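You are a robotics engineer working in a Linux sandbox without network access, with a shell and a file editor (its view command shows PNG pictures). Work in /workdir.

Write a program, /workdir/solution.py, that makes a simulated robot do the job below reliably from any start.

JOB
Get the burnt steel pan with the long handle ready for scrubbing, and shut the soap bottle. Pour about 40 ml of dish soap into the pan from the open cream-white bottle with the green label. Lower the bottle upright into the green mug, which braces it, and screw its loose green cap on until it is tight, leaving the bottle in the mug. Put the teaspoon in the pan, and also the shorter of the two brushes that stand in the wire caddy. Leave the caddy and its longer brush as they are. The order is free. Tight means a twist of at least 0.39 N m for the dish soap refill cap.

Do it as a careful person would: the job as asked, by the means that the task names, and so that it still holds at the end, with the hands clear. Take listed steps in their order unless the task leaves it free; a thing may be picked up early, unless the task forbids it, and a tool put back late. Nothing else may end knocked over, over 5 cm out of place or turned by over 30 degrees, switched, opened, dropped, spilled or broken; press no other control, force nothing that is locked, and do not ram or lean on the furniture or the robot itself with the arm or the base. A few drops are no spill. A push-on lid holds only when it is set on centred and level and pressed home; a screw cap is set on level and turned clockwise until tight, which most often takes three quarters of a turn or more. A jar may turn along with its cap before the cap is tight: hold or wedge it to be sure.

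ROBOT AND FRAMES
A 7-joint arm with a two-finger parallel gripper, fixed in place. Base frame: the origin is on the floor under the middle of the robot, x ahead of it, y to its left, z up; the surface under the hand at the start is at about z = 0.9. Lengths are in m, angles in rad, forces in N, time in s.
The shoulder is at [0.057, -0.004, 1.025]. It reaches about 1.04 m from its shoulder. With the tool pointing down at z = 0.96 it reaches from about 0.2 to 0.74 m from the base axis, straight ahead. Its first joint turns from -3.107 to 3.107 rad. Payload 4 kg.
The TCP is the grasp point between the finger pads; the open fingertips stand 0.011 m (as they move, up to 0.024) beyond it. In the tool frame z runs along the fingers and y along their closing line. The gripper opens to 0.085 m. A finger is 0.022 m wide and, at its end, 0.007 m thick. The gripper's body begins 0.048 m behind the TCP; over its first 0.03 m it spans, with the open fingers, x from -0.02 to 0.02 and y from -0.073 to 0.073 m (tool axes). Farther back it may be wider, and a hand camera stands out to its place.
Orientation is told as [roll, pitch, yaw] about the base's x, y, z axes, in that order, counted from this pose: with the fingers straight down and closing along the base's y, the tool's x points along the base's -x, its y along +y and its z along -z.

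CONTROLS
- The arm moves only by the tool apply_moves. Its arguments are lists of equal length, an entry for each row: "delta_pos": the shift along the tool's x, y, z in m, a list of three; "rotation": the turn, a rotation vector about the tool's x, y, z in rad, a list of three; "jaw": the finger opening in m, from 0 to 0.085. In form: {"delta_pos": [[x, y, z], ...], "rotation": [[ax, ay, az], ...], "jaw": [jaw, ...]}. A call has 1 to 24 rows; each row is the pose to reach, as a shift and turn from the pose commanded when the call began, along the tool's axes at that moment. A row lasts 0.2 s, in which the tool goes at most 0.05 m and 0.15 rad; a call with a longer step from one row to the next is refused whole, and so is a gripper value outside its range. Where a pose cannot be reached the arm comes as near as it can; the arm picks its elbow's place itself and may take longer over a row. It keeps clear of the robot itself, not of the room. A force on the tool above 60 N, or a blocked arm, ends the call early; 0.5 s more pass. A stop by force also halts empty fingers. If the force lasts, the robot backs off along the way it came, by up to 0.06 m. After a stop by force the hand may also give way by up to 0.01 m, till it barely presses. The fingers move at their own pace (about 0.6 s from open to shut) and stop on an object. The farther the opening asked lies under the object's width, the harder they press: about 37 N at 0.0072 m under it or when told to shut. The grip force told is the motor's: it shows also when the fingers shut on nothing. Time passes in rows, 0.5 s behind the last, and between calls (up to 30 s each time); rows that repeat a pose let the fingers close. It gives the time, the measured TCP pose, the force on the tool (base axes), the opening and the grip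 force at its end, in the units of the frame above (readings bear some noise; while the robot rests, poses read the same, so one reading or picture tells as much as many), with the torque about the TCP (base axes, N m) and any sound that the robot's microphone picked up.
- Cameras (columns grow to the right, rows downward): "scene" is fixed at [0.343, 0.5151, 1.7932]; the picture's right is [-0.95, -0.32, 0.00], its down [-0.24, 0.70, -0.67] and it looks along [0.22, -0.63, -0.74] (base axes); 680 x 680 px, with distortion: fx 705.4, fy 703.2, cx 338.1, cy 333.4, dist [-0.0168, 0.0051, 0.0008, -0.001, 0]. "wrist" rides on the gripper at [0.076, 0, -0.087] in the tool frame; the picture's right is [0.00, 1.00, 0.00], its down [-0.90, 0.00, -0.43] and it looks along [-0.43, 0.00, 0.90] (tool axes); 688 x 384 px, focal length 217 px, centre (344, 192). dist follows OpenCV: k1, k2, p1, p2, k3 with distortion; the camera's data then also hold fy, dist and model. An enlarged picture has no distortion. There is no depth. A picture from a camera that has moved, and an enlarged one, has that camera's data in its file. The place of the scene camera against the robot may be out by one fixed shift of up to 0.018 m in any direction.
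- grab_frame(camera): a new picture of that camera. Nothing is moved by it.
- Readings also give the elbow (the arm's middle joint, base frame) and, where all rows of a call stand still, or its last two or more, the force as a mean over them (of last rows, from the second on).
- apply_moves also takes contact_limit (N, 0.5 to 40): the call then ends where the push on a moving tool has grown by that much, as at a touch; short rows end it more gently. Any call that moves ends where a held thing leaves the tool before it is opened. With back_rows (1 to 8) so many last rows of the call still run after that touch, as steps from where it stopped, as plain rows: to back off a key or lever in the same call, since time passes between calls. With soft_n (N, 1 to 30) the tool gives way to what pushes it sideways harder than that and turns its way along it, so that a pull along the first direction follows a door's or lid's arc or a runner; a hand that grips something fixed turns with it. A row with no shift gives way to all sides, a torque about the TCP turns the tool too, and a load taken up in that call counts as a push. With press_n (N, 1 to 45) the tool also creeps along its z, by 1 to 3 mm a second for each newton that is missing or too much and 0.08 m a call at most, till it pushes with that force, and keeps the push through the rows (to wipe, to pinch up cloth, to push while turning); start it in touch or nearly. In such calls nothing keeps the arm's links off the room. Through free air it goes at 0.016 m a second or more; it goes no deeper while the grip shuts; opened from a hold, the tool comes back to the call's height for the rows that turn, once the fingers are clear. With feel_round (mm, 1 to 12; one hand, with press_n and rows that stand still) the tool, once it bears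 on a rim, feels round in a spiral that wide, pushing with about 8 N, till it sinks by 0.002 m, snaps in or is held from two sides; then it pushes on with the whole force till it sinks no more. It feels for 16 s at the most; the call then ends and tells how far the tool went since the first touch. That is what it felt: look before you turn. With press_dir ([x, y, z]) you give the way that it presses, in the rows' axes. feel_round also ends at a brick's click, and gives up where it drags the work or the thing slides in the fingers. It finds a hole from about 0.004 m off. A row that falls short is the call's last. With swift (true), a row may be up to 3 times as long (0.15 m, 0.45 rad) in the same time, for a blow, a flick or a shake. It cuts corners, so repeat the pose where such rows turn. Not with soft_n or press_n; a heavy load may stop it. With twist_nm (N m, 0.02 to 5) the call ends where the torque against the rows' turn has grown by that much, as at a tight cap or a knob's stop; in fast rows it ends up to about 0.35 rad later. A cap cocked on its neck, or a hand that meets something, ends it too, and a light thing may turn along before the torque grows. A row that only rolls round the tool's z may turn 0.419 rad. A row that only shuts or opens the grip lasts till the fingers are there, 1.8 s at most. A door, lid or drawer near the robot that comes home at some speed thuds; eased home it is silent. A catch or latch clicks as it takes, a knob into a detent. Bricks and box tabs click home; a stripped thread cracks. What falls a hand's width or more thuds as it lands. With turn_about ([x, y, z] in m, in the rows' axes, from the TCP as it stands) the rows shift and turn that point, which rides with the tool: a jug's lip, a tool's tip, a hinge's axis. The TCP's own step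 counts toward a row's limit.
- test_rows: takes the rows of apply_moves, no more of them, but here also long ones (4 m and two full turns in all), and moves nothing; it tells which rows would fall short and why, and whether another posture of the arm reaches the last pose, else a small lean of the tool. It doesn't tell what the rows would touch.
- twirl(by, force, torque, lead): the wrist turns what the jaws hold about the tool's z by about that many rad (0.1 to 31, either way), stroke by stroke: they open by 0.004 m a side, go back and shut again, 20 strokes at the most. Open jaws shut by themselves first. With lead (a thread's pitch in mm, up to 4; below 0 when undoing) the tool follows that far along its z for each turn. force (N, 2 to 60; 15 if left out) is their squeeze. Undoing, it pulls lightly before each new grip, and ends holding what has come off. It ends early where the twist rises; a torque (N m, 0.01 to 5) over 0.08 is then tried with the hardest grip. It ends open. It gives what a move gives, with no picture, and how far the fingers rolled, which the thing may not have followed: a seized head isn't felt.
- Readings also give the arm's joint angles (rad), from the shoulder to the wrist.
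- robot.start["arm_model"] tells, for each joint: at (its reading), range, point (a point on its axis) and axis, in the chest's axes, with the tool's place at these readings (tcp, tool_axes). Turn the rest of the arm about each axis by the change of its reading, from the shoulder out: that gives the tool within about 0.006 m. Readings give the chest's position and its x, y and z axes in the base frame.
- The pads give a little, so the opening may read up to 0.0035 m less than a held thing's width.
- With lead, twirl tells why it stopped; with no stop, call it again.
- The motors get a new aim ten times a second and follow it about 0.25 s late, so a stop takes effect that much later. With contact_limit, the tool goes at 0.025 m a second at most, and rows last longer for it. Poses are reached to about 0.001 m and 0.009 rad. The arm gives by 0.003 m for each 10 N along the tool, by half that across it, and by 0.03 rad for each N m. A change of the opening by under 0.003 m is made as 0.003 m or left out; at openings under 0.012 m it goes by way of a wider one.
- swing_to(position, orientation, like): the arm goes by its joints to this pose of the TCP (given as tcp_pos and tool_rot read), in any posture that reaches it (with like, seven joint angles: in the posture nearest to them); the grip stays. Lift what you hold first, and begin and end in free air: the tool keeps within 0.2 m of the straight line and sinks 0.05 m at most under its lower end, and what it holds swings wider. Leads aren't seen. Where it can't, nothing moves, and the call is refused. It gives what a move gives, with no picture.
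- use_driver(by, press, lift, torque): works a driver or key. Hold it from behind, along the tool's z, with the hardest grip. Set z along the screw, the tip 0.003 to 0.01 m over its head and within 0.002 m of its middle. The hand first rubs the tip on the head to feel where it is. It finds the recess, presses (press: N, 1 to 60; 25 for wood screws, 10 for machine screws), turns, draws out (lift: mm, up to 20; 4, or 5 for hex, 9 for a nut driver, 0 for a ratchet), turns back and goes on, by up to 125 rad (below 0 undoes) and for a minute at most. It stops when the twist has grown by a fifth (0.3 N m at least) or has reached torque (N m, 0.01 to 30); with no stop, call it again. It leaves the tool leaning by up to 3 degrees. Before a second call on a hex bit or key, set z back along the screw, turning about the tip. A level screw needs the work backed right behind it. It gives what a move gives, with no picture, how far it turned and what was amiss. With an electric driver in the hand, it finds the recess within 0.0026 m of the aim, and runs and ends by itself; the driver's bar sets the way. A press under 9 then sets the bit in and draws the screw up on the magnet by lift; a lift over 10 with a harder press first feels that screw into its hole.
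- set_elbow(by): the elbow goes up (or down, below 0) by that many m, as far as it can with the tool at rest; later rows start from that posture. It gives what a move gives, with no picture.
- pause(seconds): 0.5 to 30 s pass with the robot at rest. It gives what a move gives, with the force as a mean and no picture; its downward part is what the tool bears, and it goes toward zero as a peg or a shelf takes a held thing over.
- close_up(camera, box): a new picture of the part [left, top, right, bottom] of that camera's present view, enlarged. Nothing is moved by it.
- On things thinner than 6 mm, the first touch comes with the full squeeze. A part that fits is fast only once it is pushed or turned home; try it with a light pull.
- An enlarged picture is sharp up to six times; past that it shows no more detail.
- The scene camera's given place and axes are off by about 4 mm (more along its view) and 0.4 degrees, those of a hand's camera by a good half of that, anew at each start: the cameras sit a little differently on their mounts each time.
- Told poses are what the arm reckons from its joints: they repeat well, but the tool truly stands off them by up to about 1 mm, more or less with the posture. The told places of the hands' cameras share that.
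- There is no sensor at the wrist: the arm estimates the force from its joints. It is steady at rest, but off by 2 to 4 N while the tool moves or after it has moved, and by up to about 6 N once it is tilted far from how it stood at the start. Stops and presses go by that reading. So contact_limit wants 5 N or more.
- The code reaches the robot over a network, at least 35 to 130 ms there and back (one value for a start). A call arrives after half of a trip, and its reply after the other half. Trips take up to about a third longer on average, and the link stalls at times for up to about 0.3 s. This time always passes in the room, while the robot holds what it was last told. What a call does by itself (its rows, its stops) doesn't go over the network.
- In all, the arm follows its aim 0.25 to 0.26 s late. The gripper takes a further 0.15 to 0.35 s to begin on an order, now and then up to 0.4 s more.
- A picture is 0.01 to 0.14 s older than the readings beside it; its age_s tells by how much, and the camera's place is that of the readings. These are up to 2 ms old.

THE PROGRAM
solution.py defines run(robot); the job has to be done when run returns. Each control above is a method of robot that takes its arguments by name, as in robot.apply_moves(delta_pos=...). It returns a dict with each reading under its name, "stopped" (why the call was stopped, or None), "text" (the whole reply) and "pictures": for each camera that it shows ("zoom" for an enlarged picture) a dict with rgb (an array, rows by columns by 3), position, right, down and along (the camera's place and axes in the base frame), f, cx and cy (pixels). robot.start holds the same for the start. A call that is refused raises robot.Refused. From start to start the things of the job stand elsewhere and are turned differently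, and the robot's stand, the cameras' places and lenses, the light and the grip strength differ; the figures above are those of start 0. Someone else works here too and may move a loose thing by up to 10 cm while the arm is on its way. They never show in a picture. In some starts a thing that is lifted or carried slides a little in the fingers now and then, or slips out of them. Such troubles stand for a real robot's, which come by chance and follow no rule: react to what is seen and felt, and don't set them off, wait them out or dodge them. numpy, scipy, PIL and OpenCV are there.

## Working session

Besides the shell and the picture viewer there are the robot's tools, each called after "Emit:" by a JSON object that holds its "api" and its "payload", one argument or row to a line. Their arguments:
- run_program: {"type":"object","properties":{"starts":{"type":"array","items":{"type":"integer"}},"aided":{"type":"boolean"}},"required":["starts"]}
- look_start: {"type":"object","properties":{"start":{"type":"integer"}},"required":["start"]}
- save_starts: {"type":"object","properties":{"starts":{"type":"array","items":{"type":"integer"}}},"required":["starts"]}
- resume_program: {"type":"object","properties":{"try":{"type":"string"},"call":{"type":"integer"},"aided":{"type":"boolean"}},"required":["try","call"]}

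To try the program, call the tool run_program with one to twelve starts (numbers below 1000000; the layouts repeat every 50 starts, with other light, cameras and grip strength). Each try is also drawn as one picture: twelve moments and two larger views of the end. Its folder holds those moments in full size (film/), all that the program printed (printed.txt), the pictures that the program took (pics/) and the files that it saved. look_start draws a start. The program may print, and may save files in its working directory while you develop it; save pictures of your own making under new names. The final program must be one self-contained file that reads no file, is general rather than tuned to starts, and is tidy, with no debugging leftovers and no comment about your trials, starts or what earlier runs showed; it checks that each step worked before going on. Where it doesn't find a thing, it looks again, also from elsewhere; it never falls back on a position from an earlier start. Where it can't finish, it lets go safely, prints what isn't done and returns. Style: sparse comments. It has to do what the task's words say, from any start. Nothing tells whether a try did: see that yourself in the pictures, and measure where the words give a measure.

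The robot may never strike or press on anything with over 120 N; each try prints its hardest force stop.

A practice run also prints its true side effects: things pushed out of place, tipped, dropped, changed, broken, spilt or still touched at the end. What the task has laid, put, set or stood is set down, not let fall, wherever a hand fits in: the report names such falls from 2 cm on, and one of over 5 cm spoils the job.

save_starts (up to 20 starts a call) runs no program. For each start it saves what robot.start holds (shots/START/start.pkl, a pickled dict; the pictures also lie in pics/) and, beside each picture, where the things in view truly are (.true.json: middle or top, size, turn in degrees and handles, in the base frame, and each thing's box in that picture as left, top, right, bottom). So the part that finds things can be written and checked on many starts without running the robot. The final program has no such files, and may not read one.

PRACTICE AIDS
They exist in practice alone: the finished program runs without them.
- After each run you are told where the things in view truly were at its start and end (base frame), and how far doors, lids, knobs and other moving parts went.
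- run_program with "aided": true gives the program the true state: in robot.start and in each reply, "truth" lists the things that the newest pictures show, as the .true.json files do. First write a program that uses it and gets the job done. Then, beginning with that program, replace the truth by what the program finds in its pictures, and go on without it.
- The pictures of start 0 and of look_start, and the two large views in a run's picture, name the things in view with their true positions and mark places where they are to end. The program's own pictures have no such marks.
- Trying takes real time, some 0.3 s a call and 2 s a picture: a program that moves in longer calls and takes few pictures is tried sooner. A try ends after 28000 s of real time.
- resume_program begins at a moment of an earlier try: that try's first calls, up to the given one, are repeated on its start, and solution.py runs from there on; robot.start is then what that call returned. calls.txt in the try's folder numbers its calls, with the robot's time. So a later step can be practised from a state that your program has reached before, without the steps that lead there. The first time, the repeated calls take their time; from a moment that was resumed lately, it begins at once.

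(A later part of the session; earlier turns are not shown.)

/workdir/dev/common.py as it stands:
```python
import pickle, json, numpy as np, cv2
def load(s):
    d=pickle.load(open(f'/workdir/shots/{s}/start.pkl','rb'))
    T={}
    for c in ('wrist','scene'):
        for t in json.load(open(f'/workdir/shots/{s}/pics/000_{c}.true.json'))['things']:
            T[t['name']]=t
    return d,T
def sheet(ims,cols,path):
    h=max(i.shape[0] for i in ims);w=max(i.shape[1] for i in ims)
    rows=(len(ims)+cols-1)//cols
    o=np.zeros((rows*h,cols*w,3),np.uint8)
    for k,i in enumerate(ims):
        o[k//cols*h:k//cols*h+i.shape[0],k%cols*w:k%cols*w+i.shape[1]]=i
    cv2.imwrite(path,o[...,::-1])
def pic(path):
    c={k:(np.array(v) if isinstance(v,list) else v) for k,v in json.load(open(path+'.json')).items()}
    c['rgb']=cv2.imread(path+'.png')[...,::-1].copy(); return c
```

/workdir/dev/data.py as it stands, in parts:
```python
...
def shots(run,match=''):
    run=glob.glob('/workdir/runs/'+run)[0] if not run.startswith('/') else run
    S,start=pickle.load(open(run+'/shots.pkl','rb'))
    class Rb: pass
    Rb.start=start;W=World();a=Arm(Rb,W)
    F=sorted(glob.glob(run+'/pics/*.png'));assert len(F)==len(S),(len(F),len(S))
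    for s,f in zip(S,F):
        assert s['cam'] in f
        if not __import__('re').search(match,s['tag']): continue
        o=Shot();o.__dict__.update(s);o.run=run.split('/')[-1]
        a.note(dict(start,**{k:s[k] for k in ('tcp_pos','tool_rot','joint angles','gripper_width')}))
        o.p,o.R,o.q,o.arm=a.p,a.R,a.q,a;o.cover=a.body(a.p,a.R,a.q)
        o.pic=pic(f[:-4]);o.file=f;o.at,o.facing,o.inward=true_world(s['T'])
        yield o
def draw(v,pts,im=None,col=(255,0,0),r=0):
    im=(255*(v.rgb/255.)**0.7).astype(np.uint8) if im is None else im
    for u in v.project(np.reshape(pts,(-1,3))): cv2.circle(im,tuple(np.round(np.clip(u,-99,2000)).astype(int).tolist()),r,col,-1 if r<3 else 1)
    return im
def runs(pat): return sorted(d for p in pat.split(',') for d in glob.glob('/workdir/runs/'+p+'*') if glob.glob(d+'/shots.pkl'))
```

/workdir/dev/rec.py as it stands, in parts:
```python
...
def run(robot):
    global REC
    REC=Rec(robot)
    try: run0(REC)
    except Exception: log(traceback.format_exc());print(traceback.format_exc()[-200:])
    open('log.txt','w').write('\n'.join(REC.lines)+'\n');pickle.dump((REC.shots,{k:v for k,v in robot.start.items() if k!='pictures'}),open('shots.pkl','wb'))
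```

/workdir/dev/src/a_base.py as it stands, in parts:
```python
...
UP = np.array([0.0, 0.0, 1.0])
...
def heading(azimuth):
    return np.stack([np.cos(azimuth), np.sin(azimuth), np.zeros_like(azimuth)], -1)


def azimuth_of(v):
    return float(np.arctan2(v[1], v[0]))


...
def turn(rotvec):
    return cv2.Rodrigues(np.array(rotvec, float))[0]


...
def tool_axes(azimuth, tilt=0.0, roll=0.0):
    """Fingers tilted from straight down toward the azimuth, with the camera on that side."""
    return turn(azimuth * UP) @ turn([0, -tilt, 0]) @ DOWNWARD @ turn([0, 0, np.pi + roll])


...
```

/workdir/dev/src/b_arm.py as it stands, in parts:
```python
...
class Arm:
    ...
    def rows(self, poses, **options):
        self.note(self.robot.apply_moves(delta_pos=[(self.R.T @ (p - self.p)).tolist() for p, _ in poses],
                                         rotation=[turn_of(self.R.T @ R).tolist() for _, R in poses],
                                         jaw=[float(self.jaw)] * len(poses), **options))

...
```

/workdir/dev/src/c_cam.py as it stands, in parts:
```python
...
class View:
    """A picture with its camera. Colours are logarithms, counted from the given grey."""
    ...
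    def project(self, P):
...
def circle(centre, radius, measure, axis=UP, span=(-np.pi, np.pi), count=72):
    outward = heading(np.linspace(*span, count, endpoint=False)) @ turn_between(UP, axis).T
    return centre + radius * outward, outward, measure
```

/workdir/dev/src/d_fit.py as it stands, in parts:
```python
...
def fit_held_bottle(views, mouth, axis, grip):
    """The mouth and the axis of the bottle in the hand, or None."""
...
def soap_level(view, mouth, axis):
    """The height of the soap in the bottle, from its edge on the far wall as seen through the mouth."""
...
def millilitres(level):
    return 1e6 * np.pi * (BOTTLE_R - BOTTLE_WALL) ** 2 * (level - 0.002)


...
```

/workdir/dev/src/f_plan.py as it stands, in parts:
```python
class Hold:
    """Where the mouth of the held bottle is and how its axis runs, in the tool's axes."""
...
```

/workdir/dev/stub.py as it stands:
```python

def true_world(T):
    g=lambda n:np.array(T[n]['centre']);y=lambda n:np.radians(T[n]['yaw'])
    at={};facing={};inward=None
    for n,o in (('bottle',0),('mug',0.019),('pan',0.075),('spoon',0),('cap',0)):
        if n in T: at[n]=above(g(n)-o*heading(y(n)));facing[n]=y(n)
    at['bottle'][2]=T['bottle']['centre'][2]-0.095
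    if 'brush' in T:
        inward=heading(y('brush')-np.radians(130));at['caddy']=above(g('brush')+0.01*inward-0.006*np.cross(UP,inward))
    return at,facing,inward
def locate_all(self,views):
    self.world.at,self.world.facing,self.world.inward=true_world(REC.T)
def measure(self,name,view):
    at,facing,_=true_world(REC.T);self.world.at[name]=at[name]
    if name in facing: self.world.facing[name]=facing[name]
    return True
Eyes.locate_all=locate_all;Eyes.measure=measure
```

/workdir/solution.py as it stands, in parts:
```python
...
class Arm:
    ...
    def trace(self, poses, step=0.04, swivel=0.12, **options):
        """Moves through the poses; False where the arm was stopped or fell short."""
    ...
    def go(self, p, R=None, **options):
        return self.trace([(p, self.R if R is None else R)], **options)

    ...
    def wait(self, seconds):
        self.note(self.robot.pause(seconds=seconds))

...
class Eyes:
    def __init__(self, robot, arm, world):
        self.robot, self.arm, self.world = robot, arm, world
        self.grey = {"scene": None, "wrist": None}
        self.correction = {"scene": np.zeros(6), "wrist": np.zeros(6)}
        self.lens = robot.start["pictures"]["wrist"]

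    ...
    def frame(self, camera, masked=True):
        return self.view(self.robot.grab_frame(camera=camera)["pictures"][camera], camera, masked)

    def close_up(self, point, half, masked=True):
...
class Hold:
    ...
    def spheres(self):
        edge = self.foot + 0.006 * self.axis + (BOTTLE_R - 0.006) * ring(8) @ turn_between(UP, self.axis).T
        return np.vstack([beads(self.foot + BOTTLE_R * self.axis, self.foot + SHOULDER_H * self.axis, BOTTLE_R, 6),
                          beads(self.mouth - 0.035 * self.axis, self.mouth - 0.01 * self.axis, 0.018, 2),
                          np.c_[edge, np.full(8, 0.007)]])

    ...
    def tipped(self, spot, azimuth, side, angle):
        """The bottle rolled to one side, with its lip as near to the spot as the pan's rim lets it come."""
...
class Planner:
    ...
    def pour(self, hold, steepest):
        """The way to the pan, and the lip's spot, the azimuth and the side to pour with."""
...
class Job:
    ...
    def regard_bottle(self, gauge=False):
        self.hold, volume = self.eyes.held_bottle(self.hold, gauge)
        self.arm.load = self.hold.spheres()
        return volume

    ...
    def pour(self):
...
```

Emit:
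{"api": "run_program", "payload": {
  "starts": [1,17],
  "aided": true
}}

```text
start 1: the program ran to its end; ended at 408 s after 238 calls; force stops 0; side effects: none; picture: runs/021_start1/film.png
truly, at the start (base frame, m): dish soap refill bottle middle [0.551, -0.194, 0.995], turned 156.0 degrees; burnt milk pan middle [0.763, -0.125, 0.949], turned 90.0 degrees; used mug middle [0.237, -0.161, 0.947], turned 8.0 degrees; used teaspoon middle [0.465, -0.278, 0.907], turned -2.0 degrees; coconut fibre pot brush middle [0.763, 0.185, 1.004], turned 130.0 degrees; tap spout middle [0.673, 0.368, 1.193], turned to 0.0 degrees (shut 0.0, open 55.0)
truly, at the end (base frame, m): dish soap refill bottle middle [0.221, -0.166, 1.002], turned 143.0 degrees; burnt milk pan middle [0.763, -0.125, 0.949], turned 90.0 degrees; used mug middle [0.239, -0.164, 0.947], turned 4.0 degrees; used teaspoon middle [0.77, -0.226, 0.946], turned 164.0 degrees; coconut fibre pot brush middle [0.774, -0.195, 0.957], turned 118.0 degrees; soap pump middle [0.791, 0.076, 1.051], slid to -0.0 (shut 0.0, open 0.011); pump collar middle [0.798, 0.076, 0.985], turned -91.0 degrees; soap dispenser middle [0.798, 0.076, 0.98], turned -91.0 degrees; wire hanging clip middle [0.747, 0.117, 0.935], turned -90.0 degrees; clip jaw middle [0.723, 0.116, 0.924], turned to -0.0 degrees (shut -20.0, open 24.0); wire sink caddy middle [0.805, 0.133, 0.958], turned -90.0 degrees; greasy dinner plate middle [0.575, -0.47, 0.912], turned -90.0 degrees; wooden dish brush middle [0.81, 0.19, 1.03], turned 146.0 degrees; striped knitted scrubber middle [0.729, 0.12, 0.86], its own corners [[0.726, 0.163, 0.813], [0.727, 0.087, 0.805], [0.735, 0.076, 0.906], [0.728, 0.151, 0.915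]], 15% lying open; used teacup middle [0.8, -0.565, 0.931], turned -60.0 degrees
truly, parts that move: tap spout turns from 0 (shut) to 55 (open) degrees: 0 at the start, 0 to 0 on the way, 0 at the end; soap pump slides from 0 (shut) to 11 (open) mm: -0 at the start, -0 to -0 on the way, -0 at the end; clip jaw turns from -20 (shut) to 24 (open) degrees: -0 at the start, -0 to -0 on the way, -0 at the end; cutlery unit drawer slides from 0 (shut) to 565 (open) mm: 0 at the start, 0 to 0 on the way, 0 at the end; tap lever turns from 0 (shut) to 18 (open) degrees: 0 at the start, 0 to 0 on the way, 0 at the end; tap heat hub turns from 0 (shut) to 70 (open) degrees: -0 at the start, -0 to -0 on the way, -0 at the end
poured 294 178.5 3.8
poured 294 37.4 48.3
twists [ 0.21 -0.03  0.21  0.22  0.43  0.42  0.39]
JUMP 168 spoon/feel/go spoon [0.465, -0.278, 0.907] [0.561, -0.258, 0.907] 0

start 17: the program ran to its end; ended at 168 s after 116 calls; force stops 0; side effects: refill/cap is still touched; picture: runs/021_start17/film.png
truly, at the start (base frame, m): dish soap refill bottle middle [0.631, -0.135, 0.995], turned -22.0 degrees; burnt milk pan middle [0.809, -0.237, 0.949], turned -83.0 degrees; used mug middle [0.378, -0.086, 0.947], turned 166.0 degrees; used teaspoon middle [0.548, -0.263, 0.907], turned -22.0 degrees; coconut fibre pot brush middle [0.763, 0.185, 1.004], turned 130.0 degrees; dish soap refill cap middle [0.48, -0.1, 0.909], turned -90.0 degrees
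truly, at the end (base frame, m): dish soap refill bottle middle [0.397, -0.089, 1.002], turned 2.0 degrees; burnt milk pan middle [0.809, -0.237, 0.949], turned -83.0 degrees; used mug middle [0.379, -0.086, 0.947], turned 167.0 degrees; used teaspoon middle [0.548, -0.263, 0.907], turned -22.0 degrees; coconut fibre pot brush middle [0.763, 0.185, 1.004], turned 130.0 degrees; dish soap refill cap middle [0.493, -0.115, 0.954], turned -90.0 degrees; cutlery unit drawer middle [0.448, -0.38, 0.777], slid to 0.0 (shut 0.0, open 0.565); clip jaw middle [0.723, 0.116, 0.924], turned to -0.0 degrees (shut -20.0, open 24.0); wire hanging clip middle [0.747, 0.117, 0.935], turned -90.0 degrees; striped knitted scrubber middle [0.729, 0.12, 0.86], its own corners [[0.726, 0.163, 0.813], [0.727, 0.087, 0.805], [0.735, 0.076, 0.906], [0.728, 0.151, 0.915]], 15% lying open; soap dispenser middle [0.798, 0.076, 0.98], turned -91.0 degrees; soap pump middle [0.791, 0.076, 1.051], slid to -0.0 (shut 0.0, open 0.011); pump collar middle [0.798, 0.076, 0.985], turned -91.0 degrees; greasy dinner plate middle [0.575, -0.47, 0.912], turned -90.0 degrees; wire sink caddy middle [0.805, 0.133, 0.958], turned -90.0 degrees
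truly, parts that move: cutlery unit drawer slides from 0 (shut) to 565 (open) mm: 0 at the start, 0 to 0 on the way, 0 at the end; clip jaw turns from -20 (shut) to 24 (open) degrees: -0 at the start, -0 to -0 on the way, -0 at the end; soap pump slides from 0 (shut) to 11 (open) mm: -0 at the start, -0 to -0 on the way, -0 at the end
poured 297 42.6 47.7
5 * UP - R @ under, R)
    ~~~~~~~~~~^^^^^^^^^^^^^^^^^^^^^^^^^^^^^^^^^^^
  File "solution.py", line 395, in travel
    raise Trouble("no free way was found")
<run_path>.Trouble: no free way was found
```

```bash
cd /workdir/runs; grep -v "pause\|REFUSED\|grab_frame\|close_up" 021_start1/log.txt | sed -e 's/apply_moves //' -e 's/travel\///' -e 's/, /,/g'| cut -c1-210 | sed -n '19,200p' | grep -v "tighten/spin" | awk '!/^  twist /{print} /^  twist /{printf "%s ",$2}'
```

```text
34 78.3 pour/tip p[0.7191,-0.1254,1.0505] w0.0643 F[-2.2,3.2,-4.7]   bottle[0.708,-0.106,1.045] y-164 t77
  tip [-2.86 77.18] 78.3 79.5 80.7 [0,63]
38 85.0 pour/tip p[0.7495,-0.1774,1.1339] w0.0643 F[-2.4,1.8,-3.3]   bottle[0.75,-0.177,1.11] y161 t1
39 86.5 pour/go p[0.7571,-0.1915,1.1405] w0.0643 F[-2.4,2.6,-2.0]   bottle[0.757,-0.192,1.117] y162 t1
  poured 294 178.5 3.8
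43 93.5 pour p[0.7563,-0.2105,1.1411] w0.0643 F[-0.3,-0.5,-3.7]   bottle[0.756,-0.211,1.117] y104 t1
44 98.6 pour/tip p[0.7216,-0.2774,1.054] w0.0643 F[2.6,-0.5,-6.6]   bottle[0.711,-0.299,1.049] y138 t77
  tip [-2.86 77.62] 98.6 99.7 103.0 [0,-1,-4,-6]
49 103.9 pour/tip/go p[0.7218,-0.2773,1.0553] w0.0643 F[1.3,0.7,-7.0]   bottle[0.711,-0.298,1.05] y139 t78
  tip [-1.89 78.26] 103.9 105.0 108.3 [0,0,-1,-1]
54 109.2 pour/tip/go p[0.7221,-0.2765,1.0567] w0.0643 F[2.0,-0.5,-6.8]   bottle[0.711,-0.298,1.052] y140 t80
  tip [-0.92 79.56] 109.2 110.3 113.7 [0,-2,-3,-3]
59 115.2 pour/tip/go p[0.7212,-0.2782,1.0589] w0.0643 F[1.7,0.4,-6.0]   bottle[0.711,-0.299,1.055] y141 t81
  tip [6.000e-02 8.061e+01] 115.2 116.3 119.7 [0,1,1,3]
64 120.5 pour/tip/go p[0.7222,-0.277,1.0603] w0.0643 F[2.1,-0.1,-6.3]   bottle[0.712,-0.299,1.057] y142 t81
  tip [ 1.03 81.29] 120.5 121.6 126.1 [0,2,4,6,3]
70 126.9 pour/tip/go p[0.7217,-0.2764,1.0602] w0.0643 F[2.5,-1.3,-7.0]   bottle[0.711,-0.298,1.057] y143 t82
  tip [ 2.01 82.52] 126.9 128.1 135.9 [0,0,5,11,10,12,11,12]
79 136.7 pour/tip/go p[0.7217,-0.2763,1.0619] w0.0643 F[2.2,0.0,-7.3]   bottle[0.711,-0.298,1.059] y145 t83
  tip [ 2.98 83.4 ] 136.7 137.8 139.0 [0,6]
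83 143.1 pour/tip p[0.7493,-0.2244,1.1346] w0.0643 F[-1.0,-0.2,-4.2]   bottle[0.749,-0.225,1.111] y103 t1
84 143.9 pour/go p[0.7565,-0.2114,1.14] w0.0643 F[-1.0,0.0,-4.1]   bottle[0.757,-0.212,1.116] y104 t1
  poured 294 37.4 48.3
88 152.4 stand_in_mug p[0.2173,-0.1639,1.1414] w0.0643 F[-1.4,1.0,-2.8]   bottle[0.218,-0.164,1.118] y153 t0
91 153.9 stand_in_mug/settle/go p[0.2179,-0.1656,1.1181] w0.0643 F[-1.9,1.0,-1.9]   bottle[0.219,-0.165,1.094] y154 t0
92 154.7 stand_in_mug/settle/go p[0.2182,-0.1647,1.1178] w0.0643 F[-2.6,0.4,-2.9]   bottle[0.219,-0.164,1.094] y154 t1
93 159.6 stand_in_mug/feel/go p[0.2185,-0.1639,1.0257] w0.0643 F[-1.7,1.6,-0.9] stopped in row 21: the force on the tool changed by as much as was asked; the commanded pose now lies on the row's line,as far alo
  foot [ 0.2193 -0.1631  0.9099] stopped in row 21: the force on the tool changed by as much as was asked; the commanded pose now lies on the row's line,as far along as the tool got
94 161.0 stand_in_mug/grip p[0.2186,-0.1638,1.0258] w0.0852 F[-2.2,1.6,1.0]   
95 162.6 stand_in_mug/go p[0.1542,-0.1912,1.0609] w0.0852 F[-1.4,0.6,0.0]   
97 167.0 swing_to set_cap/find:bottle/hover:bottle/swing/swing p[0.1619,-0.1606,1.1018] w0.0852 F[-1.9,0.7,-0.3]   
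98 170.4 set_cap/find:bottle/hover:bottle/go p[0.1872,-0.1294,1.152] w0.0852 F[-0.4,-0.4,-1.2]   
100 172.8 swing_to set_cap/find:cap/hover:cap/swing p[0.4345,-0.0887,1.1218] w0.0852 F[-0.3,0.2,-0.1]   
102 174.6 set_cap/grip p[0.4342,-0.0894,1.1224] w0.0520 F[-0.2,0.6,-0.2]   
103 176.4 swing_to set_cap/swing p[0.4795,-0.1008,0.9872] w0.0520 F[-0.6,-0.2,0.1]   
105 179.8 set_cap/feel/go p[0.4806,-0.0998,0.9274] w0.0520 F[-0.5,1.2,0.6]   
106 181.7 set_cap/grip p[0.4805,-0.0997,0.9273] w0.0355 F[-0.5,1.3,0.8]   
108 183.4 set_cap/go p[0.4802,-0.0996,0.9775] w0.0355 F[-0.3,0.1,-2.0]   cap[0.48,-0.1,0.959] y-90 t0
109 185.4 set_cap/go p[0.4795,-0.0997,1.1992] w0.0355 F[0.7,0.9,-1.5]   cap[0.479,-0.1,1.181] y-90 t0
110 190.2 swing_to set_cap/swing p[0.2188,-0.1644,1.2004] w0.0355 F[0.7,0.3,-1.2]   cap[0.219,-0.165,1.182] y-42 t0
111 191.6 set_cap/go p[0.2192,-0.1636,1.1693] w0.0355 F[-0.3,0.3,-0.2]   cap[0.219,-0.164,1.151] y-41 t0
113 192.6 set_cap/settle/go p[0.2191,-0.1637,1.1287] w0.0355 F[0.6,0.2,0.5]   cap[0.219,-0.164,1.111] y-42 t0
114 195.5 set_cap/feel/go p[0.2193,-0.1633,1.1143] w0.0355 F[-0.8,1.0,0.9] stopped in row 11: the force on the tool changed by as much as was asked; the commanded pose now lies on the row's line,as far along as
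  cap on [-0.      0.0004 -0.01  ] stopped in row 11: the force on the tool changed by as much as was asked; the commanded pose now lies on the row's line,as far along as the tool got
115 200.3 set_cap/spin p[0.2199,-0.1643,1.1121] w0.0355 F[0.0,2.0,12.7]   bottle[0.22,-0.164,1.002] y153 t0 cap[0.22,-0.165,1.094] y158 t0
  stroke [ 0.0012 -0.0003 -0.0122] None [0.04 0.05 0.11] [ 0.   2.  12.7]
116 202.1 set_cap/grip p[0.2198,-0.1646,1.1123] w0.0520 F[0.2,0.1,-0.1]   cap[0.22,-0.164,1.094] y158 t0
117 203.1 set_cap/go p[0.2192,-0.1646,1.1515] w0.0520 F[0.2,0.1,-1.4]   
118 208.6 tighten/go p[0.2193,-0.1646,1.1721] w0.0520 F[-0.3,-0.8,-1.7]   
120 210.2 tighten/grip p[0.2193,-0.1644,1.1721] w0.0240 F[-0.5,-0.7,-1.9]   
121 211.2 tighten/settle/go p[0.2199,-0.1641,1.1344] w0.0240 F[0.5,-0.6,-0.4]   
122 213.2 tighten/feel/go p[0.22,-0.1642,1.127] w0.0240 F[-0.3,-0.1,1.5] stopped in row 7: the force on the tool changed by as much as was asked; the commanded pose now lies on the row's line,as far along as th
123 215.4 tighten p[0.2206,-0.1652,1.126] w0.0248 F[-3.8,4.2,43.4]   cap[0.221,-0.165,1.094] y158 t0
0.0 0.04 -0.08 0.18 0.15 0.08 0.07 0.03 0.04 -0.11 0.01 0.04 0.1 -0.03 0.02 0.11 0.02 0.05 0.07 0.1 144 241.4 tighten/go p[0.2182,-0.1652,1.1399] w0.0228 F[-0.1,0.4,-1.9] stopped in row 5: the held thing left the tool; the commanded pose is now the measured one  cap[0.22,-0.165,1.093] y-2 t0
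145 242.2 tighten/go p[0.2199,-0.1632,1.1729] w0.0228 F[0.4,-0.5,-1.0]   
146 247.7 tighten/go p[0.2207,-0.1646,1.1734] w0.0228 F[-0.8,0.0,0.4]   
148 248.6 tighten/settle/go p[0.219,-0.1649,1.1338] w0.0228 F[-0.2,0.9,-0.1]   
149 249.4 tighten/settle/go p[0.2206,-0.1653,1.1343] w0.0228 F[-0.8,0.6,-0.4]   
150 250.2 tighten/settle/go p[0.2205,-0.1644,1.1343] w0.0228 F[-0.4,0.3,-0.1]   
151 252.3 tighten/feel/go p[0.2202,-0.1652,1.1253] w0.0228 F[-0.6,-0.3,0.8] stopped in row 7: the force on the tool changed by as much as was asked; the commanded pose now lies on the row's line,as far along as
152 254.6 tighten p[0.2205,-0.1656,1.124] w0.0252 F[-3.9,3.4,45.3]   bottle[0.221,-0.166,1.002] y151 t0 cap[0.221,-0.166,1.092] y-2 t0
0.21 -0.03 0.21 0.22 0.43 0.42 0.39 160 264.6 tighten/go p[0.2193,-0.1661,1.1429] w0.0228 F[-1.2,0.4,-1.4] stopped in row 5: the held thing left the tool; the commanded pose is now the measured one  bottle[0.221,-0.166,1.002] y143 t0 cap[0.221,-0
161 265.5 tighten/go p[0.2196,-0.1649,1.173] w0.0228 F[-0.5,-0.2,-1.6]   
  twists [ 0.21 -0.03  0.21  0.22  0.43  0.42  0.39]
162 267.3 spoon/grip p[0.2196,-0.165,1.1731] w0.0852 F[-0.8,-0.1,-1.6]   
163 269.6 swing_to spoon/find:spoon/hover:spoon/swing p[0.4269,-0.2522,1.1293] w0.0852 F[-0.8,-0.2,0.0]   
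165 271.2 spoon/grip p[0.4266,-0.2521,1.1295] w0.0307 F[-0.8,0.1,0.2]   
166 279.4 swing_to spoon/swing p[0.4547,-0.278,0.9963] w0.0307 F[-0.7,-0.2,0.6]   
168 283.9 spoon/feel/go p[0.4558,-0.2774,0.925] w0.0307 F[-1.4,-0.7,0.6]   spoon[0.561,-0.258,0.907] y-1 t0
169 285.3 spoon/grip p[0.4565,-0.2765,0.9241] w0.0000 F[-0.7,1.0,-0.2]   
170 286.7 spoon/grip p[0.4564,-0.2764,0.9244] w0.0300 F[-1.1,0.6,-0.8]   
171 287.8 spoon/go p[0.4543,-0.2774,0.996] w0.0300 F[-0.8,0.1,-1.5]   
172 289.6 spoon/grip p[0.4547,-0.2777,0.9959] w0.0852 F[-0.2,0.4,-0.6]   
173 297.9 swing_to spoon/find:spoon/hover:spoon/swing p[0.4268,-0.2514,1.1294] w0.0852 F[1.0,-0.3,-1.0]   
175 300.2 swing_to spoon/find:spoon/hover:spoon/swing p[0.5189,-0.2369,1.129] w0.0852 F[-1.2,0.2,-1.6]   
177 302.0 spoon/grip p[0.519,-0.2367,1.1292] w0.0307 F[-1.3,-0.7,-1.3]   
178 310.5 swing_to spoon/swing p[0.5501,-0.2584,0.9958] w0.0307 F[-0.2,0.1,-0.6]   
180 314.3 spoon/feel/go p[0.5512,-0.2574,0.925] w0.0307 F[0.2,0.9,-0.1]   
181 315.7 spoon/grip p[0.5512,-0.2574,0.9251] w0.0072 F[0.2,0.8,0.0]   spoon[0.561,-0.258,0.907] y-2 t1
183 317.2 spoon/go p[0.5512,-0.2574,0.975] w0.0072 F[-0.2,0.5,-1.5]   spoon[0.561,-0.257,0.957] y-1 t1
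184 319.1 spoon/lay/go p[0.5507,-0.2562,1.14] w0.0072 F[0.1,-0.1,-0.5]   spoon[0.56,-0.256,1.122] y-1 t1
185 323.9 swing_to spoon/lay/swing/swing p[0.6634,-0.2517,1.1262] w0.0072 F[-1.6,0.1,-0.6]   spoon[0.67,-0.244,1.109] y81 t16
186 328.8 swing_to spoon/lay/swing/swing p[0.769,-0.2253,1.1406] w0.0072 F[-1.5,0.7,-0.4]   spoon[0.771,-0.226,1.12] y164 t35
187 330.2 spoon/lay/go p[0.7688,-0.2241,1.0553] w0.0072 F[-1.2,-0.7,-0.4]   spoon[0.771,-0.225,1.035] y164 t35
189 331.8 spoon/lay/go p[0.7703,-0.2243,0.985] w0.0072 F[-1.7,0.2,0.1]   spoon[0.772,-0.225,0.965] y164 t35
190 334.3 spoon/lay/feel/go p[0.7689,-0.2248,0.9676] w0.0072 F[-1.5,-0.1,1.9] stopped in row 8: the force on the tool changed by as much as was asked; the commanded pose now lies on the row's line,as far along 
  laid [-0.0006 -0.0001  0.0019] stopped in row 8: the force on the tool changed by as much as was asked; the commanded pose now lies on the row's line,as far along as the tool got 0.0072
191 335.7 spoon/lay/grip p[0.769,-0.2249,0.9676] w0.0221 F[-0.9,-0.3,1.2]   spoon[0.771,-0.225,0.947] y164 t37
192 338.3 spoon/lay/go p[0.7207,-0.2103,1.0433] w0.0221 F[-0.8,-1.2,-1.2]   spoon[0.771,-0.225,0.947] y164 t38
193 340.9 spoon/lay/grip p[0.7206,-0.2103,1.0417] w0.0848 F[-1.3,-0.5,0.2]   
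194 344.4 swing_to spoon/lay/find:pan/hover:pan/swing p[0.7178,-0.1868,1.1321] w0.0848 F[-1.0,-1.0,-1.3]   
196 345.4 brush/go p[0.7179,-0.1871,1.1403] w0.0848 F[-1.5,-0.4,-0.5]   
197 353.1 swing_to brush/swing p[0.6574,0.1156,1.1397] w0.0848 F[-2.3,1.5,1.1]   spoon[0.771,-0.225,0.946] y164 t38
198 354.3 brush/go p[0.657,0.1157,1.0567] w0.0848 F[-2.8,2.2,1.3]   
200 356.7 brush/go p[0.6584,0.1169,1.1997] w0.0848 F[-2.5,1.1,-1.0]   
201 363.7 swing_to brush/swing p[0.6842,0.1792,1.1998] w0.0848 F[-1.3,0.3,-0.8]   
202 365.7 brush/go p[0.6842,0.1789,0.9983] w0.0848 F[-1.4,1.8,0.0]   
204 367.2 brush/grip p[0.6843,0.1787,0.9983] w0.0449 F[-1.4,1.5,0.5]   
205 368.1 brush/go p[0.6961,0.1794,1.005] w0.0449 F[-1.4,2.7,-1.1]   
207 371.9 brush/feel/go p[0.7666,0.1778,1.0012] w0.0449 F[-2.4,1.6,-0.8]   
208 372.7 brush/settle/go p[0.7659,0.1797,1.0005] w0.0451 F[-1.5,1.8,0.8]   
209 374.1 brush/grip p[0.7658,0.1797,1.0006] w0.0240 F[-2.4,1.4,1.0]   
210 375.7 brush/grip p[0.7658,0.1796,1.0006] w0.0163 F[-1.3,0.8,-0.5]   
212 379.3 brush p[0.7581,0.184,1.0665] w0.0163 F[-0.3,0.8,-1.8]   brush[0.755,0.19,1.069] y130 t7
213 381.3 brush/go p[0.638,0.1848,1.1064] w0.0163 F[-0.9,1.3,-1.7]   brush[0.634,0.191,1.109] y130 t7
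215 384.2 brush/lay/go p[0.6375,0.1843,1.2593] w0.0163 F[-0.2,0.3,-2.4]   brush[0.634,0.19,1.262] y129 t7
216 392.3 swing_to brush/lay/swing p[0.7327,-0.1818,1.2592] w0.0163 F[0.0,0.6,-1.2]   brush[0.735,-0.176,1.264] y102 t50
217 394.3 brush/lay/go p[0.7715,-0.1919,1.0559] w0.0163 F[-0.7,-0.2,0.3]   brush[0.774,-0.187,1.061] y102 t50
219 396.6 brush/lay/go p[0.7717,-0.1917,0.9863] w0.0163 F[-1.3,-0.2,-0.7]   brush[0.774,-0.186,0.991] y102 t50
220 398.9 brush/lay/feel/go p[0.771,-0.1915,0.9653] w0.0163 F[-0.6,0.3,2.1]   spoon[0.771,-0.225,0.946] y165 t38 brush[0.773,-0.186,0.97] y102 t50
  laid [-0.0005  0.0005 -0.0003] None 0.0163
221 400.3 brush/lay/grip p[0.7706,-0.1919,0.9643] w0.0348 F[0.2,0.0,0.3]   spoon[0.77,-0.227,0.946] y164 t38 brush[0.774,-0.195,0.957] y118 t64
222 402.3 brush/lay/go p[0.7219,-0.1786,1.0385] w0.0348 F[0.2,0.4,0.0]   
223 404.1 brush/lay/grip p[0.722,-0.1788,1.0382] w0.0852 F[0.3,0.4,0.0]   
224 407.7 swing_to brush/lay/find:pan/hover:pan/swing p[0.718,-0.1868,1.1333] w0.0852 F[0.4,-0.5,-0.9]   spoon[0.77,-0.226,0.946] y164 t38
```

View /workdir/runs/021_start1/film.png

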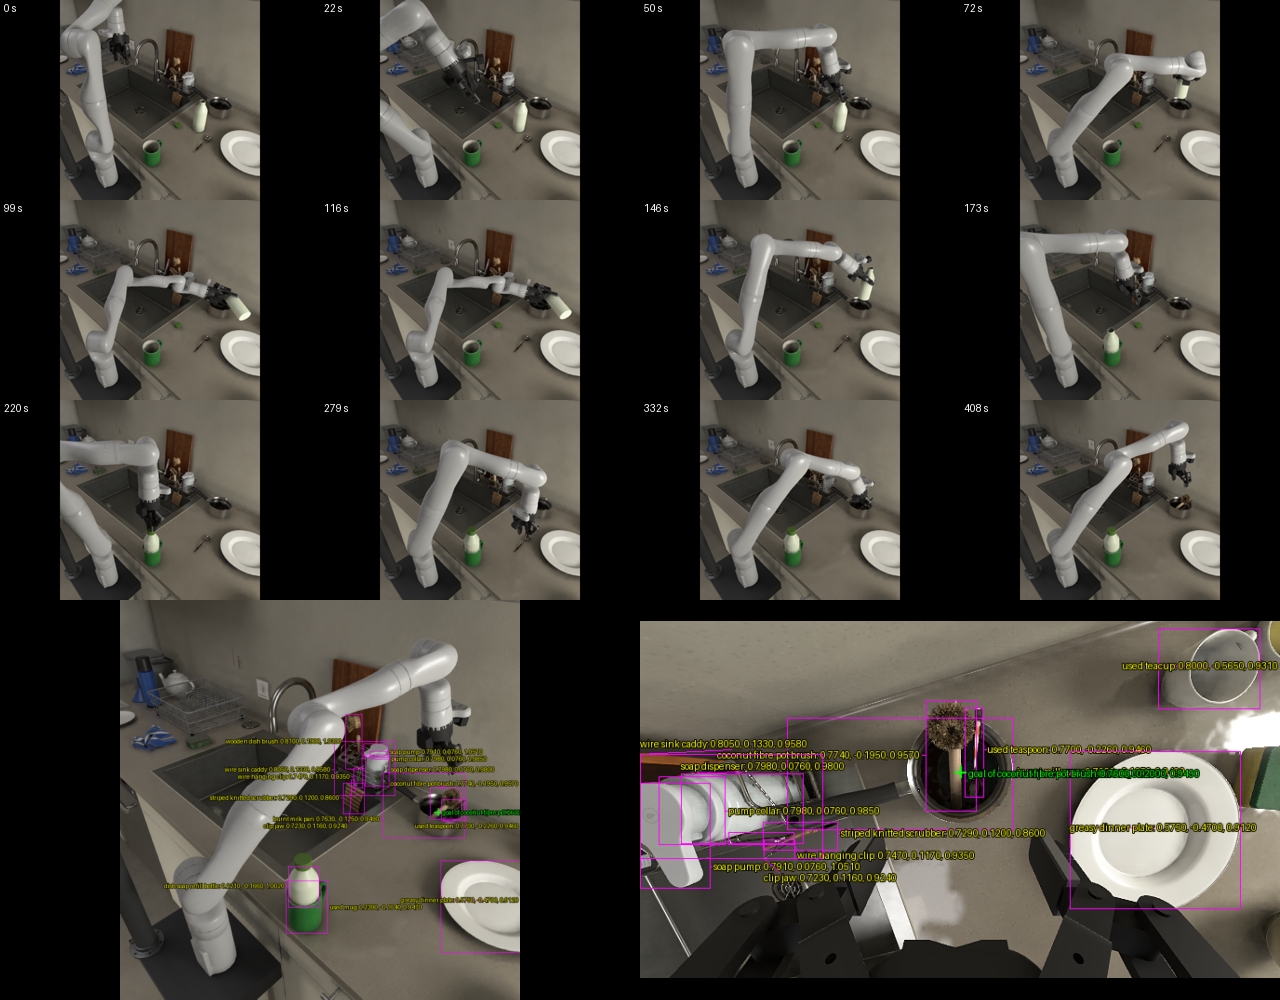

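```bash
cd /workdir/dev; grep "  tip" ../runs/021_start17/log.txt; cat > tlev.py <<'E'
from data import *
ims=[]
for r in runs(sys.argv[1]):
    prev=None
    for o in shots(r,'held_bottle'):
        v=View(o.pic,np.array([90,86,78.]));Z=turn(azimuth_of(o.R[:,2])*UP)
        two=prev is not None and prev[0]==o.n-1
        vs=[prev[1],v] if two else [v];prev=(o.n,v)
        m,ax=fit_held_bottle(vs,o.p+0.072*UP,UP,o.p);lv=soap_level(v,m,ax);Q=tool_axes(0,0.9)@o.R.T
        print(o.run,o.n,(1000*Q@(m-o.p)).round(2),(Q@ax)[:2].round(4),'true',(Z.T@o.R@Hold.SQUARE)[:2].round(4),round(millilitres(lv),1))
        if two:
            u=v.project(m).astype(int);im=np.clip(v.rgb*5,0,255).astype(np.uint8)
            draw(v,circle(m-(0.19-lv)*ax,0.0318,None,count=40)[0],im,(255,255,0))
            ims.append(cv2.resize(im[u[1]-60:u[1]+120,u[0]-130:u[0]+130],None,fx=1.4,fy=1.4))
sheet(ims,4,'../view/a.png')
E
python3 tlev.py 021
```

```text
  tip [-2.86 77.34] 73.4 74.5 77.8 [0, -1, -2, -3]
  tip [-1.89 77.96] 78.6 79.7 83.0 [0, -1, -1, 1]
  tip [-0.92 79.52] 83.8 84.8 88.2 [0, 1, 0, -1]
  tip [6.00e-02 7.99e+01] 89.0 90.0 93.3 [0, 0, -1, -1]
  tip [ 1.03 81.08] 94.1 95.2 98.7 [0, 1, 3, 2]
  tip [ 2.01 81.95] 99.5 100.6 104.0 [0, 0, -1, -1]
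  tip [ 2.98 83.07] 104.8 105.9 116.9 [0, 3, 6, 9, 12, 15, 19, 21, 21, 22, 24]
  tip [ 3.95 83.76] 117.7 118.8 119.9 [0, 5]
021_start1 27 [ 0.27  0.86 74.03] [-0.0106 -0.0011] true [-0.     -0.0012] 287.8
021_start1 29 [ 0.68  1.08 73.5 ] [-0.0024  0.001 ] true [ 0.001  -0.0012] 292.9
021_start1 30 [ 0.7   1.   73.36] [-0.0032 -0.0002] true [ 0.001  -0.0012] 293.5
021_start1 32 [ 0.74  1.13 74.05] [-0.0039  0.0013] true [ 0.001  -0.0031] 293.5
021_start1 33 [ 0.74  1.14 73.99] [-0.0031  0.0008] true [ 0.001  -0.0031] 293.5
021_start1 41 [ 0.68  1.24 73.99] [-0.0041  0.0007] true [0.0069 0.0076] 288.5
021_start1 42 [ 0.67  1.25 73.97] [-0.004   0.0007] true [0.0069 0.0076] 289.7
021_start1 86 [ 1.42  1.08 73.94] [ 0.0039 -0.0052] true [ 0.006  -0.0044] 244.0
021_start1 87 [ 1.44  1.12 73.88] [ 0.0004 -0.0049] true [ 0.006  -0.0044] 245.9
021_start1 89 [ 0.73  0.74 74.19] [ 0.0036 -0.0005] true [-0.001   0.0006] 267.5
021_start17 30 [ 1.49 -0.1  73.37] [0.0001 0.0019] true [-0.001   0.0031] 290.4
021_start17 32 [ 1.59 -0.19 73.09] [-0.006  0.001] true [-0.001   0.0043] 285.3
021_start17 33 [ 1.46 -0.31 73.02] [-0.0051 -0.0005] true [-0.001   0.0043] 287.2
021_start17 35 [ 1.78  0.31 72.6 ] [-0.0031 -0.0024] true [ 0.007  -0.0044] 292.3
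021_start17 36 [ 1.79 -0.18 72.26] [ 0.004  -0.0078] true [ 0.007  -0.0044] 296.7
021_start17 86 [ 1.87 -0.27 73.25] [-0.0001 -0.0024] true [0.0029 0.0069] 250.3
021_start17 87 [ 2.03 -0.32 73.43] [-0.0016 -0.0033] true [0.0029 0.0069] 248.4
021_start17 89 [ 1.9  -0.11 72.82] [-0.0024  0.0003] true [-0.006   0.0018] 234.5
```

View /workdir/view/a.png

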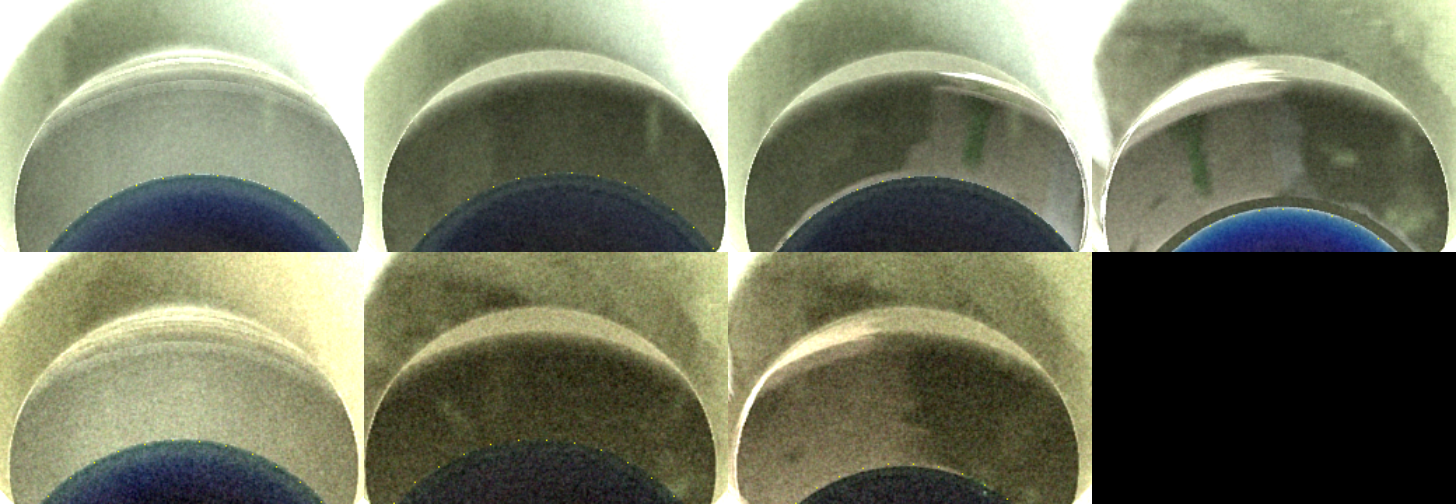

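```bash
cd /workdir/dev; cat > tunw.py <<'E'
from data import *
ims=[]
for r in runs(sys.argv[1]):
    prev=None
    for o in shots(r,'held_bottle'):
        v=View(o.pic,np.array([90,86,78.]))
        two=prev is not None and prev[0]==o.n-1 and o.pic['f']>prev[1].focal[0]*1.2
        vs=[prev[1],v] if two else [v];prev=(o.n,v)
        if len(sys.argv)>2 and not two: continue
        m,ax=fit_held_bottle(vs,o.p+0.072*UP,UP,o.p)
        hs=np.arange(0.11,0.05,-0.0002);az=azimuth_of(o.R[:,2])
        P=m+(hs[:,None,None]-0.19)*ax+0.0318*heading(az+np.linspace(0.8,-0.8,150))
        im=cv2.remap(cv2.GaussianBlur(v.rgb,(0,0),0.7),v.project(P).astype(np.float32),None,cv2.INTER_LINEAR);im=np.clip(im*90/np.median(im[:60]),0,255).astype(np.uint8)
        im[::50,:6]=255;cv2.putText(im,'%s %d'%(o.run[9:],o.n),(10,14),0,0.45,(255,255,0));ims.append(im)
sheet(ims,9,'../view/a.png')
E
python3 tunw.py 021
```

```text
(no output)
```

View /workdir/view/a.png

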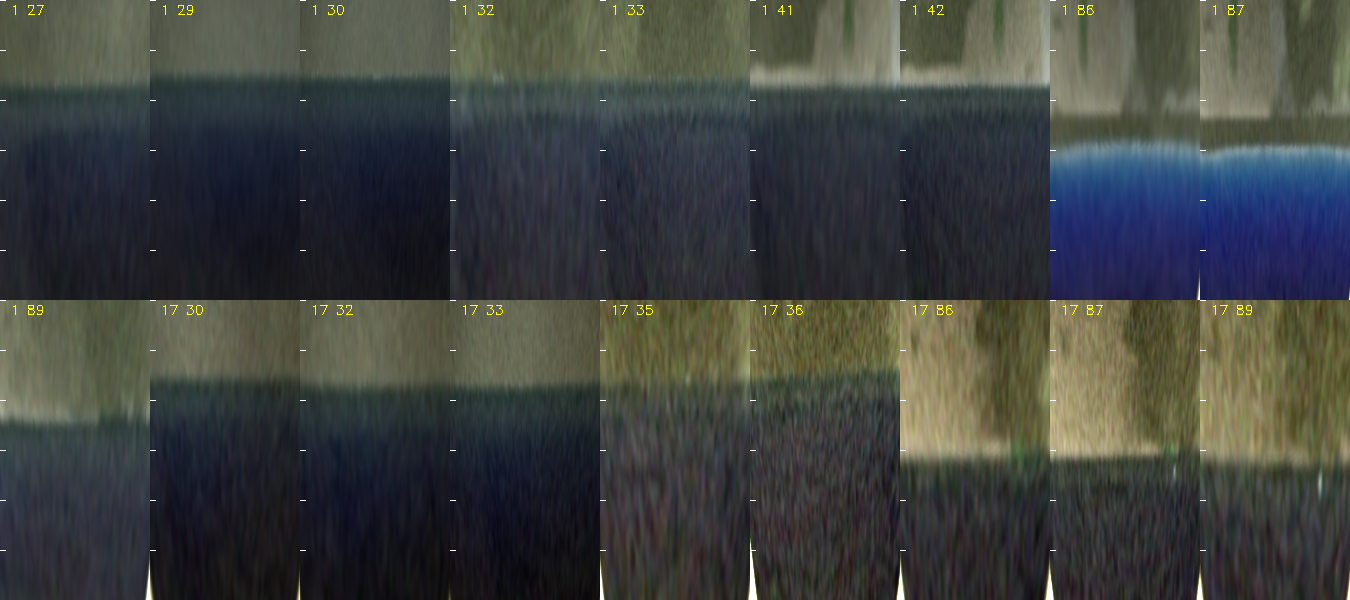

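```bash
cd /workdir/dev; cat > x1.py <<'E'

def run(robot):
    J=Job(robot);a=J.arm;a.jaw=0.0;W=J.world
    J.eyes.frame('scene');J.eyes.locate_all(None);del W.at['bottle']
    J.hold=Hold(0.072*Hold.SQUARE,Hold.SQUARE);H=J.hold;a.load=H.spheres()
    way,st=J.plan.pour(H,1.6);a.trace(way)
    def gauge():
        a.go(*way[-1]);a.wait(1.0);v=J.regard_bottle(True)
        a.go(way[-1][0]-[0.15,0,0]);w=J.regard_bottle(True);a.go(*way[-1]);return round(v),round(w)
    print(gauge())
    for deg,n in ((83,4),(84,4),(85,4),(87,30),(89,4),(90,4)):
        ang=np.radians(deg)
        a.trace([H.tipped(*st,x) for x in np.linspace(0,ang-0.1,20)]);t0=a.time;a.go(*H.tipped(*st,ang));t1=a.time
        F=[]
        for i in range(n): a.wait(0.5);F.append(a.force[2])
        t2=a.time;real=np.degrees(np.arccos((a.R@H.axis)[2]))
        J.eyes.close_up(a.p+a.R@H.mouth,0.025,False)
        a.trace([H.tipped(*st,x) for x in np.linspace(ang,0,15)[1:]])
        print(deg,real.round(2),round(t1-t0,1),round(t2-t0,1),(100*(np.array(F)-F[0])).round().astype(int).tolist(),gauge())
E
cat src/[a-g]_*.py x1.py rec.py stub.py > ../solution.py; sed -i 's/self.lens = robot.start\["pictures"\]\["wrist"\]/self.lens = dict(f=217.2,cx=344.,cy=192.,rgb=np.zeros((384,688,3)))/' ../solution.py; sed -n 33,37p ../runs/021_start17/calls.txt; python3 -c "
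from common import *
print([(load(s)[0]['pictures']['wrist']['f'],load(s)[0]['pictures']['wrist']['rgb'].shape) for s in (0,17,30,35)])"
```

```text
33 63.1 s close_up
34 67.5 s apply_moves
35 67.6 s close_up
36 68.0 s close_up
37 73.4 s apply_moves
[(217.2, (384, 688, 3)), (217.2, (384, 688, 3)), (217.2, (384, 688, 3)), (217.2, (384, 688, 3))]
```

Emit:
{"api": "resume_program", "payload": {
  "try": "021_start17",
  "call": 34,
  "aided": true
}}

```text
start 17: the program ran to its end; ended at 196 s after 100 calls; force stops 0; side effects: refill is still touched; picture: runs/022_start17/film.png
truly, at the start (base frame, m): dish soap refill bottle middle [0.631, -0.135, 0.995], turned -22.0 degrees; burnt milk pan middle [0.809, -0.237, 0.949], turned -83.0 degrees; used mug middle [0.378, -0.086, 0.947], turned 166.0 degrees; used teaspoon middle [0.548, -0.263, 0.907], turned -22.0 degrees; coconut fibre pot brush middle [0.763, 0.185, 1.004], turned 130.0 degrees; dish soap refill cap middle [0.48, -0.1, 0.909], turned -90.0 degrees
truly, at the end (base frame, m): dish soap refill bottle middle [0.79, -0.171, 1.099], turned -76.0 degrees; burnt milk pan middle [0.809, -0.237, 0.949], turned -83.0 degrees; used mug middle [0.378, -0.086, 0.947], turned 166.0 degrees; used teaspoon middle [0.548, -0.263, 0.907], turned -22.0 degrees; coconut fibre pot brush middle [0.763, 0.185, 1.004], turned 130.0 degrees; soap pump middle [0.791, 0.076, 1.051], slid to -0.0 (shut 0.0, open 0.011); pump collar middle [0.798, 0.076, 0.985], turned -91.0 degrees; soap dispenser middle [0.798, 0.076, 0.98], turned -91.0 degrees; wire hanging clip middle [0.747, 0.117, 0.935], turned -90.0 degrees; clip jaw middle [0.723, 0.116, 0.924], turned to -0.0 degrees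 (shut -20.0, open 24.0); wire sink caddy middle [0.805, 0.133, 0.958], turned -90.0 degrees; wooden dish brush middle [0.81, 0.19, 1.03], turned 146.0 degrees; dish soap refill cap middle [0.48, -0.1, 0.909], turned -90.0 degrees; striped knitted scrubber middle [0.729, 0.12, 0.86], its own corners [[0.726, 0.163, 0.813], [0.727, 0.087, 0.805], [0.735, 0.076, 0.906], [0.728, 0.151, 0.915]], 15% lying open; greasy dinner plate middle [0.575, -0.47, 0.912], turned -90.0 degrees; used teacup middle [0.8, -0.565, 0.931], turned -60.0 degrees
truly, parts that move: cutlery unit drawer slides from 0 (shut) to 565 (open) mm: 0 at the start, 0 to 0 on the way, 0 at the end; clip jaw turns from -20 (shut) to 24 (open) degrees: -0 at the start, -0 to -0 on the way, -0 at the end; soap pump slides from 0 (shut) to 11 (open) mm: -0 at the start, -0 to -0 on the way, -0 at the end
(295, 290)
83 83.04 0.9 5.4 [0, 3, 4, 5] (276, 271)
84 84.44 1.6 5.9 [0, 6, 12, 18] (248, 241)
85 85.14 0.9 5.3 [0, 5, 13, 16] (267, 272)
rd_bottle(True);a.go(*way[-1]);return round(v),round(w)
                                                                              ~~~~~^^^
TypeError: type NoneType doesn't define __round__ method
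```

```bash
cd /workdir/dev; sed -i 's/hs=np.arange(0.11,0.05,-0.0002)/hs=np.arange(0.11,0.02,-0.0002)/' tunw.py; ls ../runs/022_start17/pics/*.png | wc -l;  python3 - <<'E'
s=open('/workdir/dev/data.py').read()
s=s.replace(";assert len(F)==len(S),(len(F),len(S))","[-len(S):]")
open('/workdir/dev/data.py','w').write(s)
E
python3 tunw.py 022 two; cp ../view/a.png ../view/b.png; python3 - <<'E'
from data import *
sheet([(255*(o.pic['rgb']/255.)**0.7).astype(np.uint8) for o in shots('022*','^close_up')],2,'../view/a.png')
E
grep "pause" ../runs/022_start17/log.txt | sed -n 17,48p | awk '{printf "%s %s; ",$2,$11}'
```

```text
25
152.2 -4.8]; 153.3 -4.8]; 154.4 -4.7]; 155.5 -4.7]; 156.6 -4.6]; 157.7 -4.7]; 158.8 -4.7]; 159.9 -4.4]; 161.0 -4.6]; 162.1 -4.5]; 163.2 -4.5]; 164.2 -4.6]; 165.3 -4.6]; 166.4 -4.5]; 167.5 -4.5]; 168.6 -4.5]; 169.7 -4.5]; 170.8 -4.4]; 171.9 -4.5]; 173.0 -4.4]; 174.1 -4.4]; 175.2 -4.4]; 176.3 -4.3]; 177.4 -4.3]; 178.5 -4.3]; 179.6 -4.4]; 180.7 -4.3]; 181.8 -4.3]; 182.9 -4.4]; 184.0 -4.3]; 190.3 -3.9]; /workdir/dev/tunw.py:13: RuntimeWarning: divide by zero encountered in divide
  im=cv2.remap(cv2.GaussianBlur(v.rgb,(0,0),0.7),v.project(P).astype(np.float32),None,cv2.INTER_LINEAR);im=np.clip(im*90/np.median(im[:60]),0,255).astype(np.uint8)
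/workdir/dev/tunw.py:13: RuntimeWarning: invalid value encountered in divide
  im=cv2.remap(cv2.GaussianBlur(v.rgb,(0,0),0.7),v.project(P).astype(np.float32),None,cv2.INTER_LINEAR);im=np.clip(im*90/np.median(im[:60]),0,255).astype(np.uint8)
/workdir/dev/tunw.py:13: RuntimeWarning: invalid value encountered in cast
  im=cv2.remap(cv2.GaussianBlur(v.rgb,(0,0),0.7),v.project(P).astype(np.float32),None,cv2.INTER_LINEAR);im=np.clip(im*90/np.median(im[:60]),0,255).astype(np.uint8)
```

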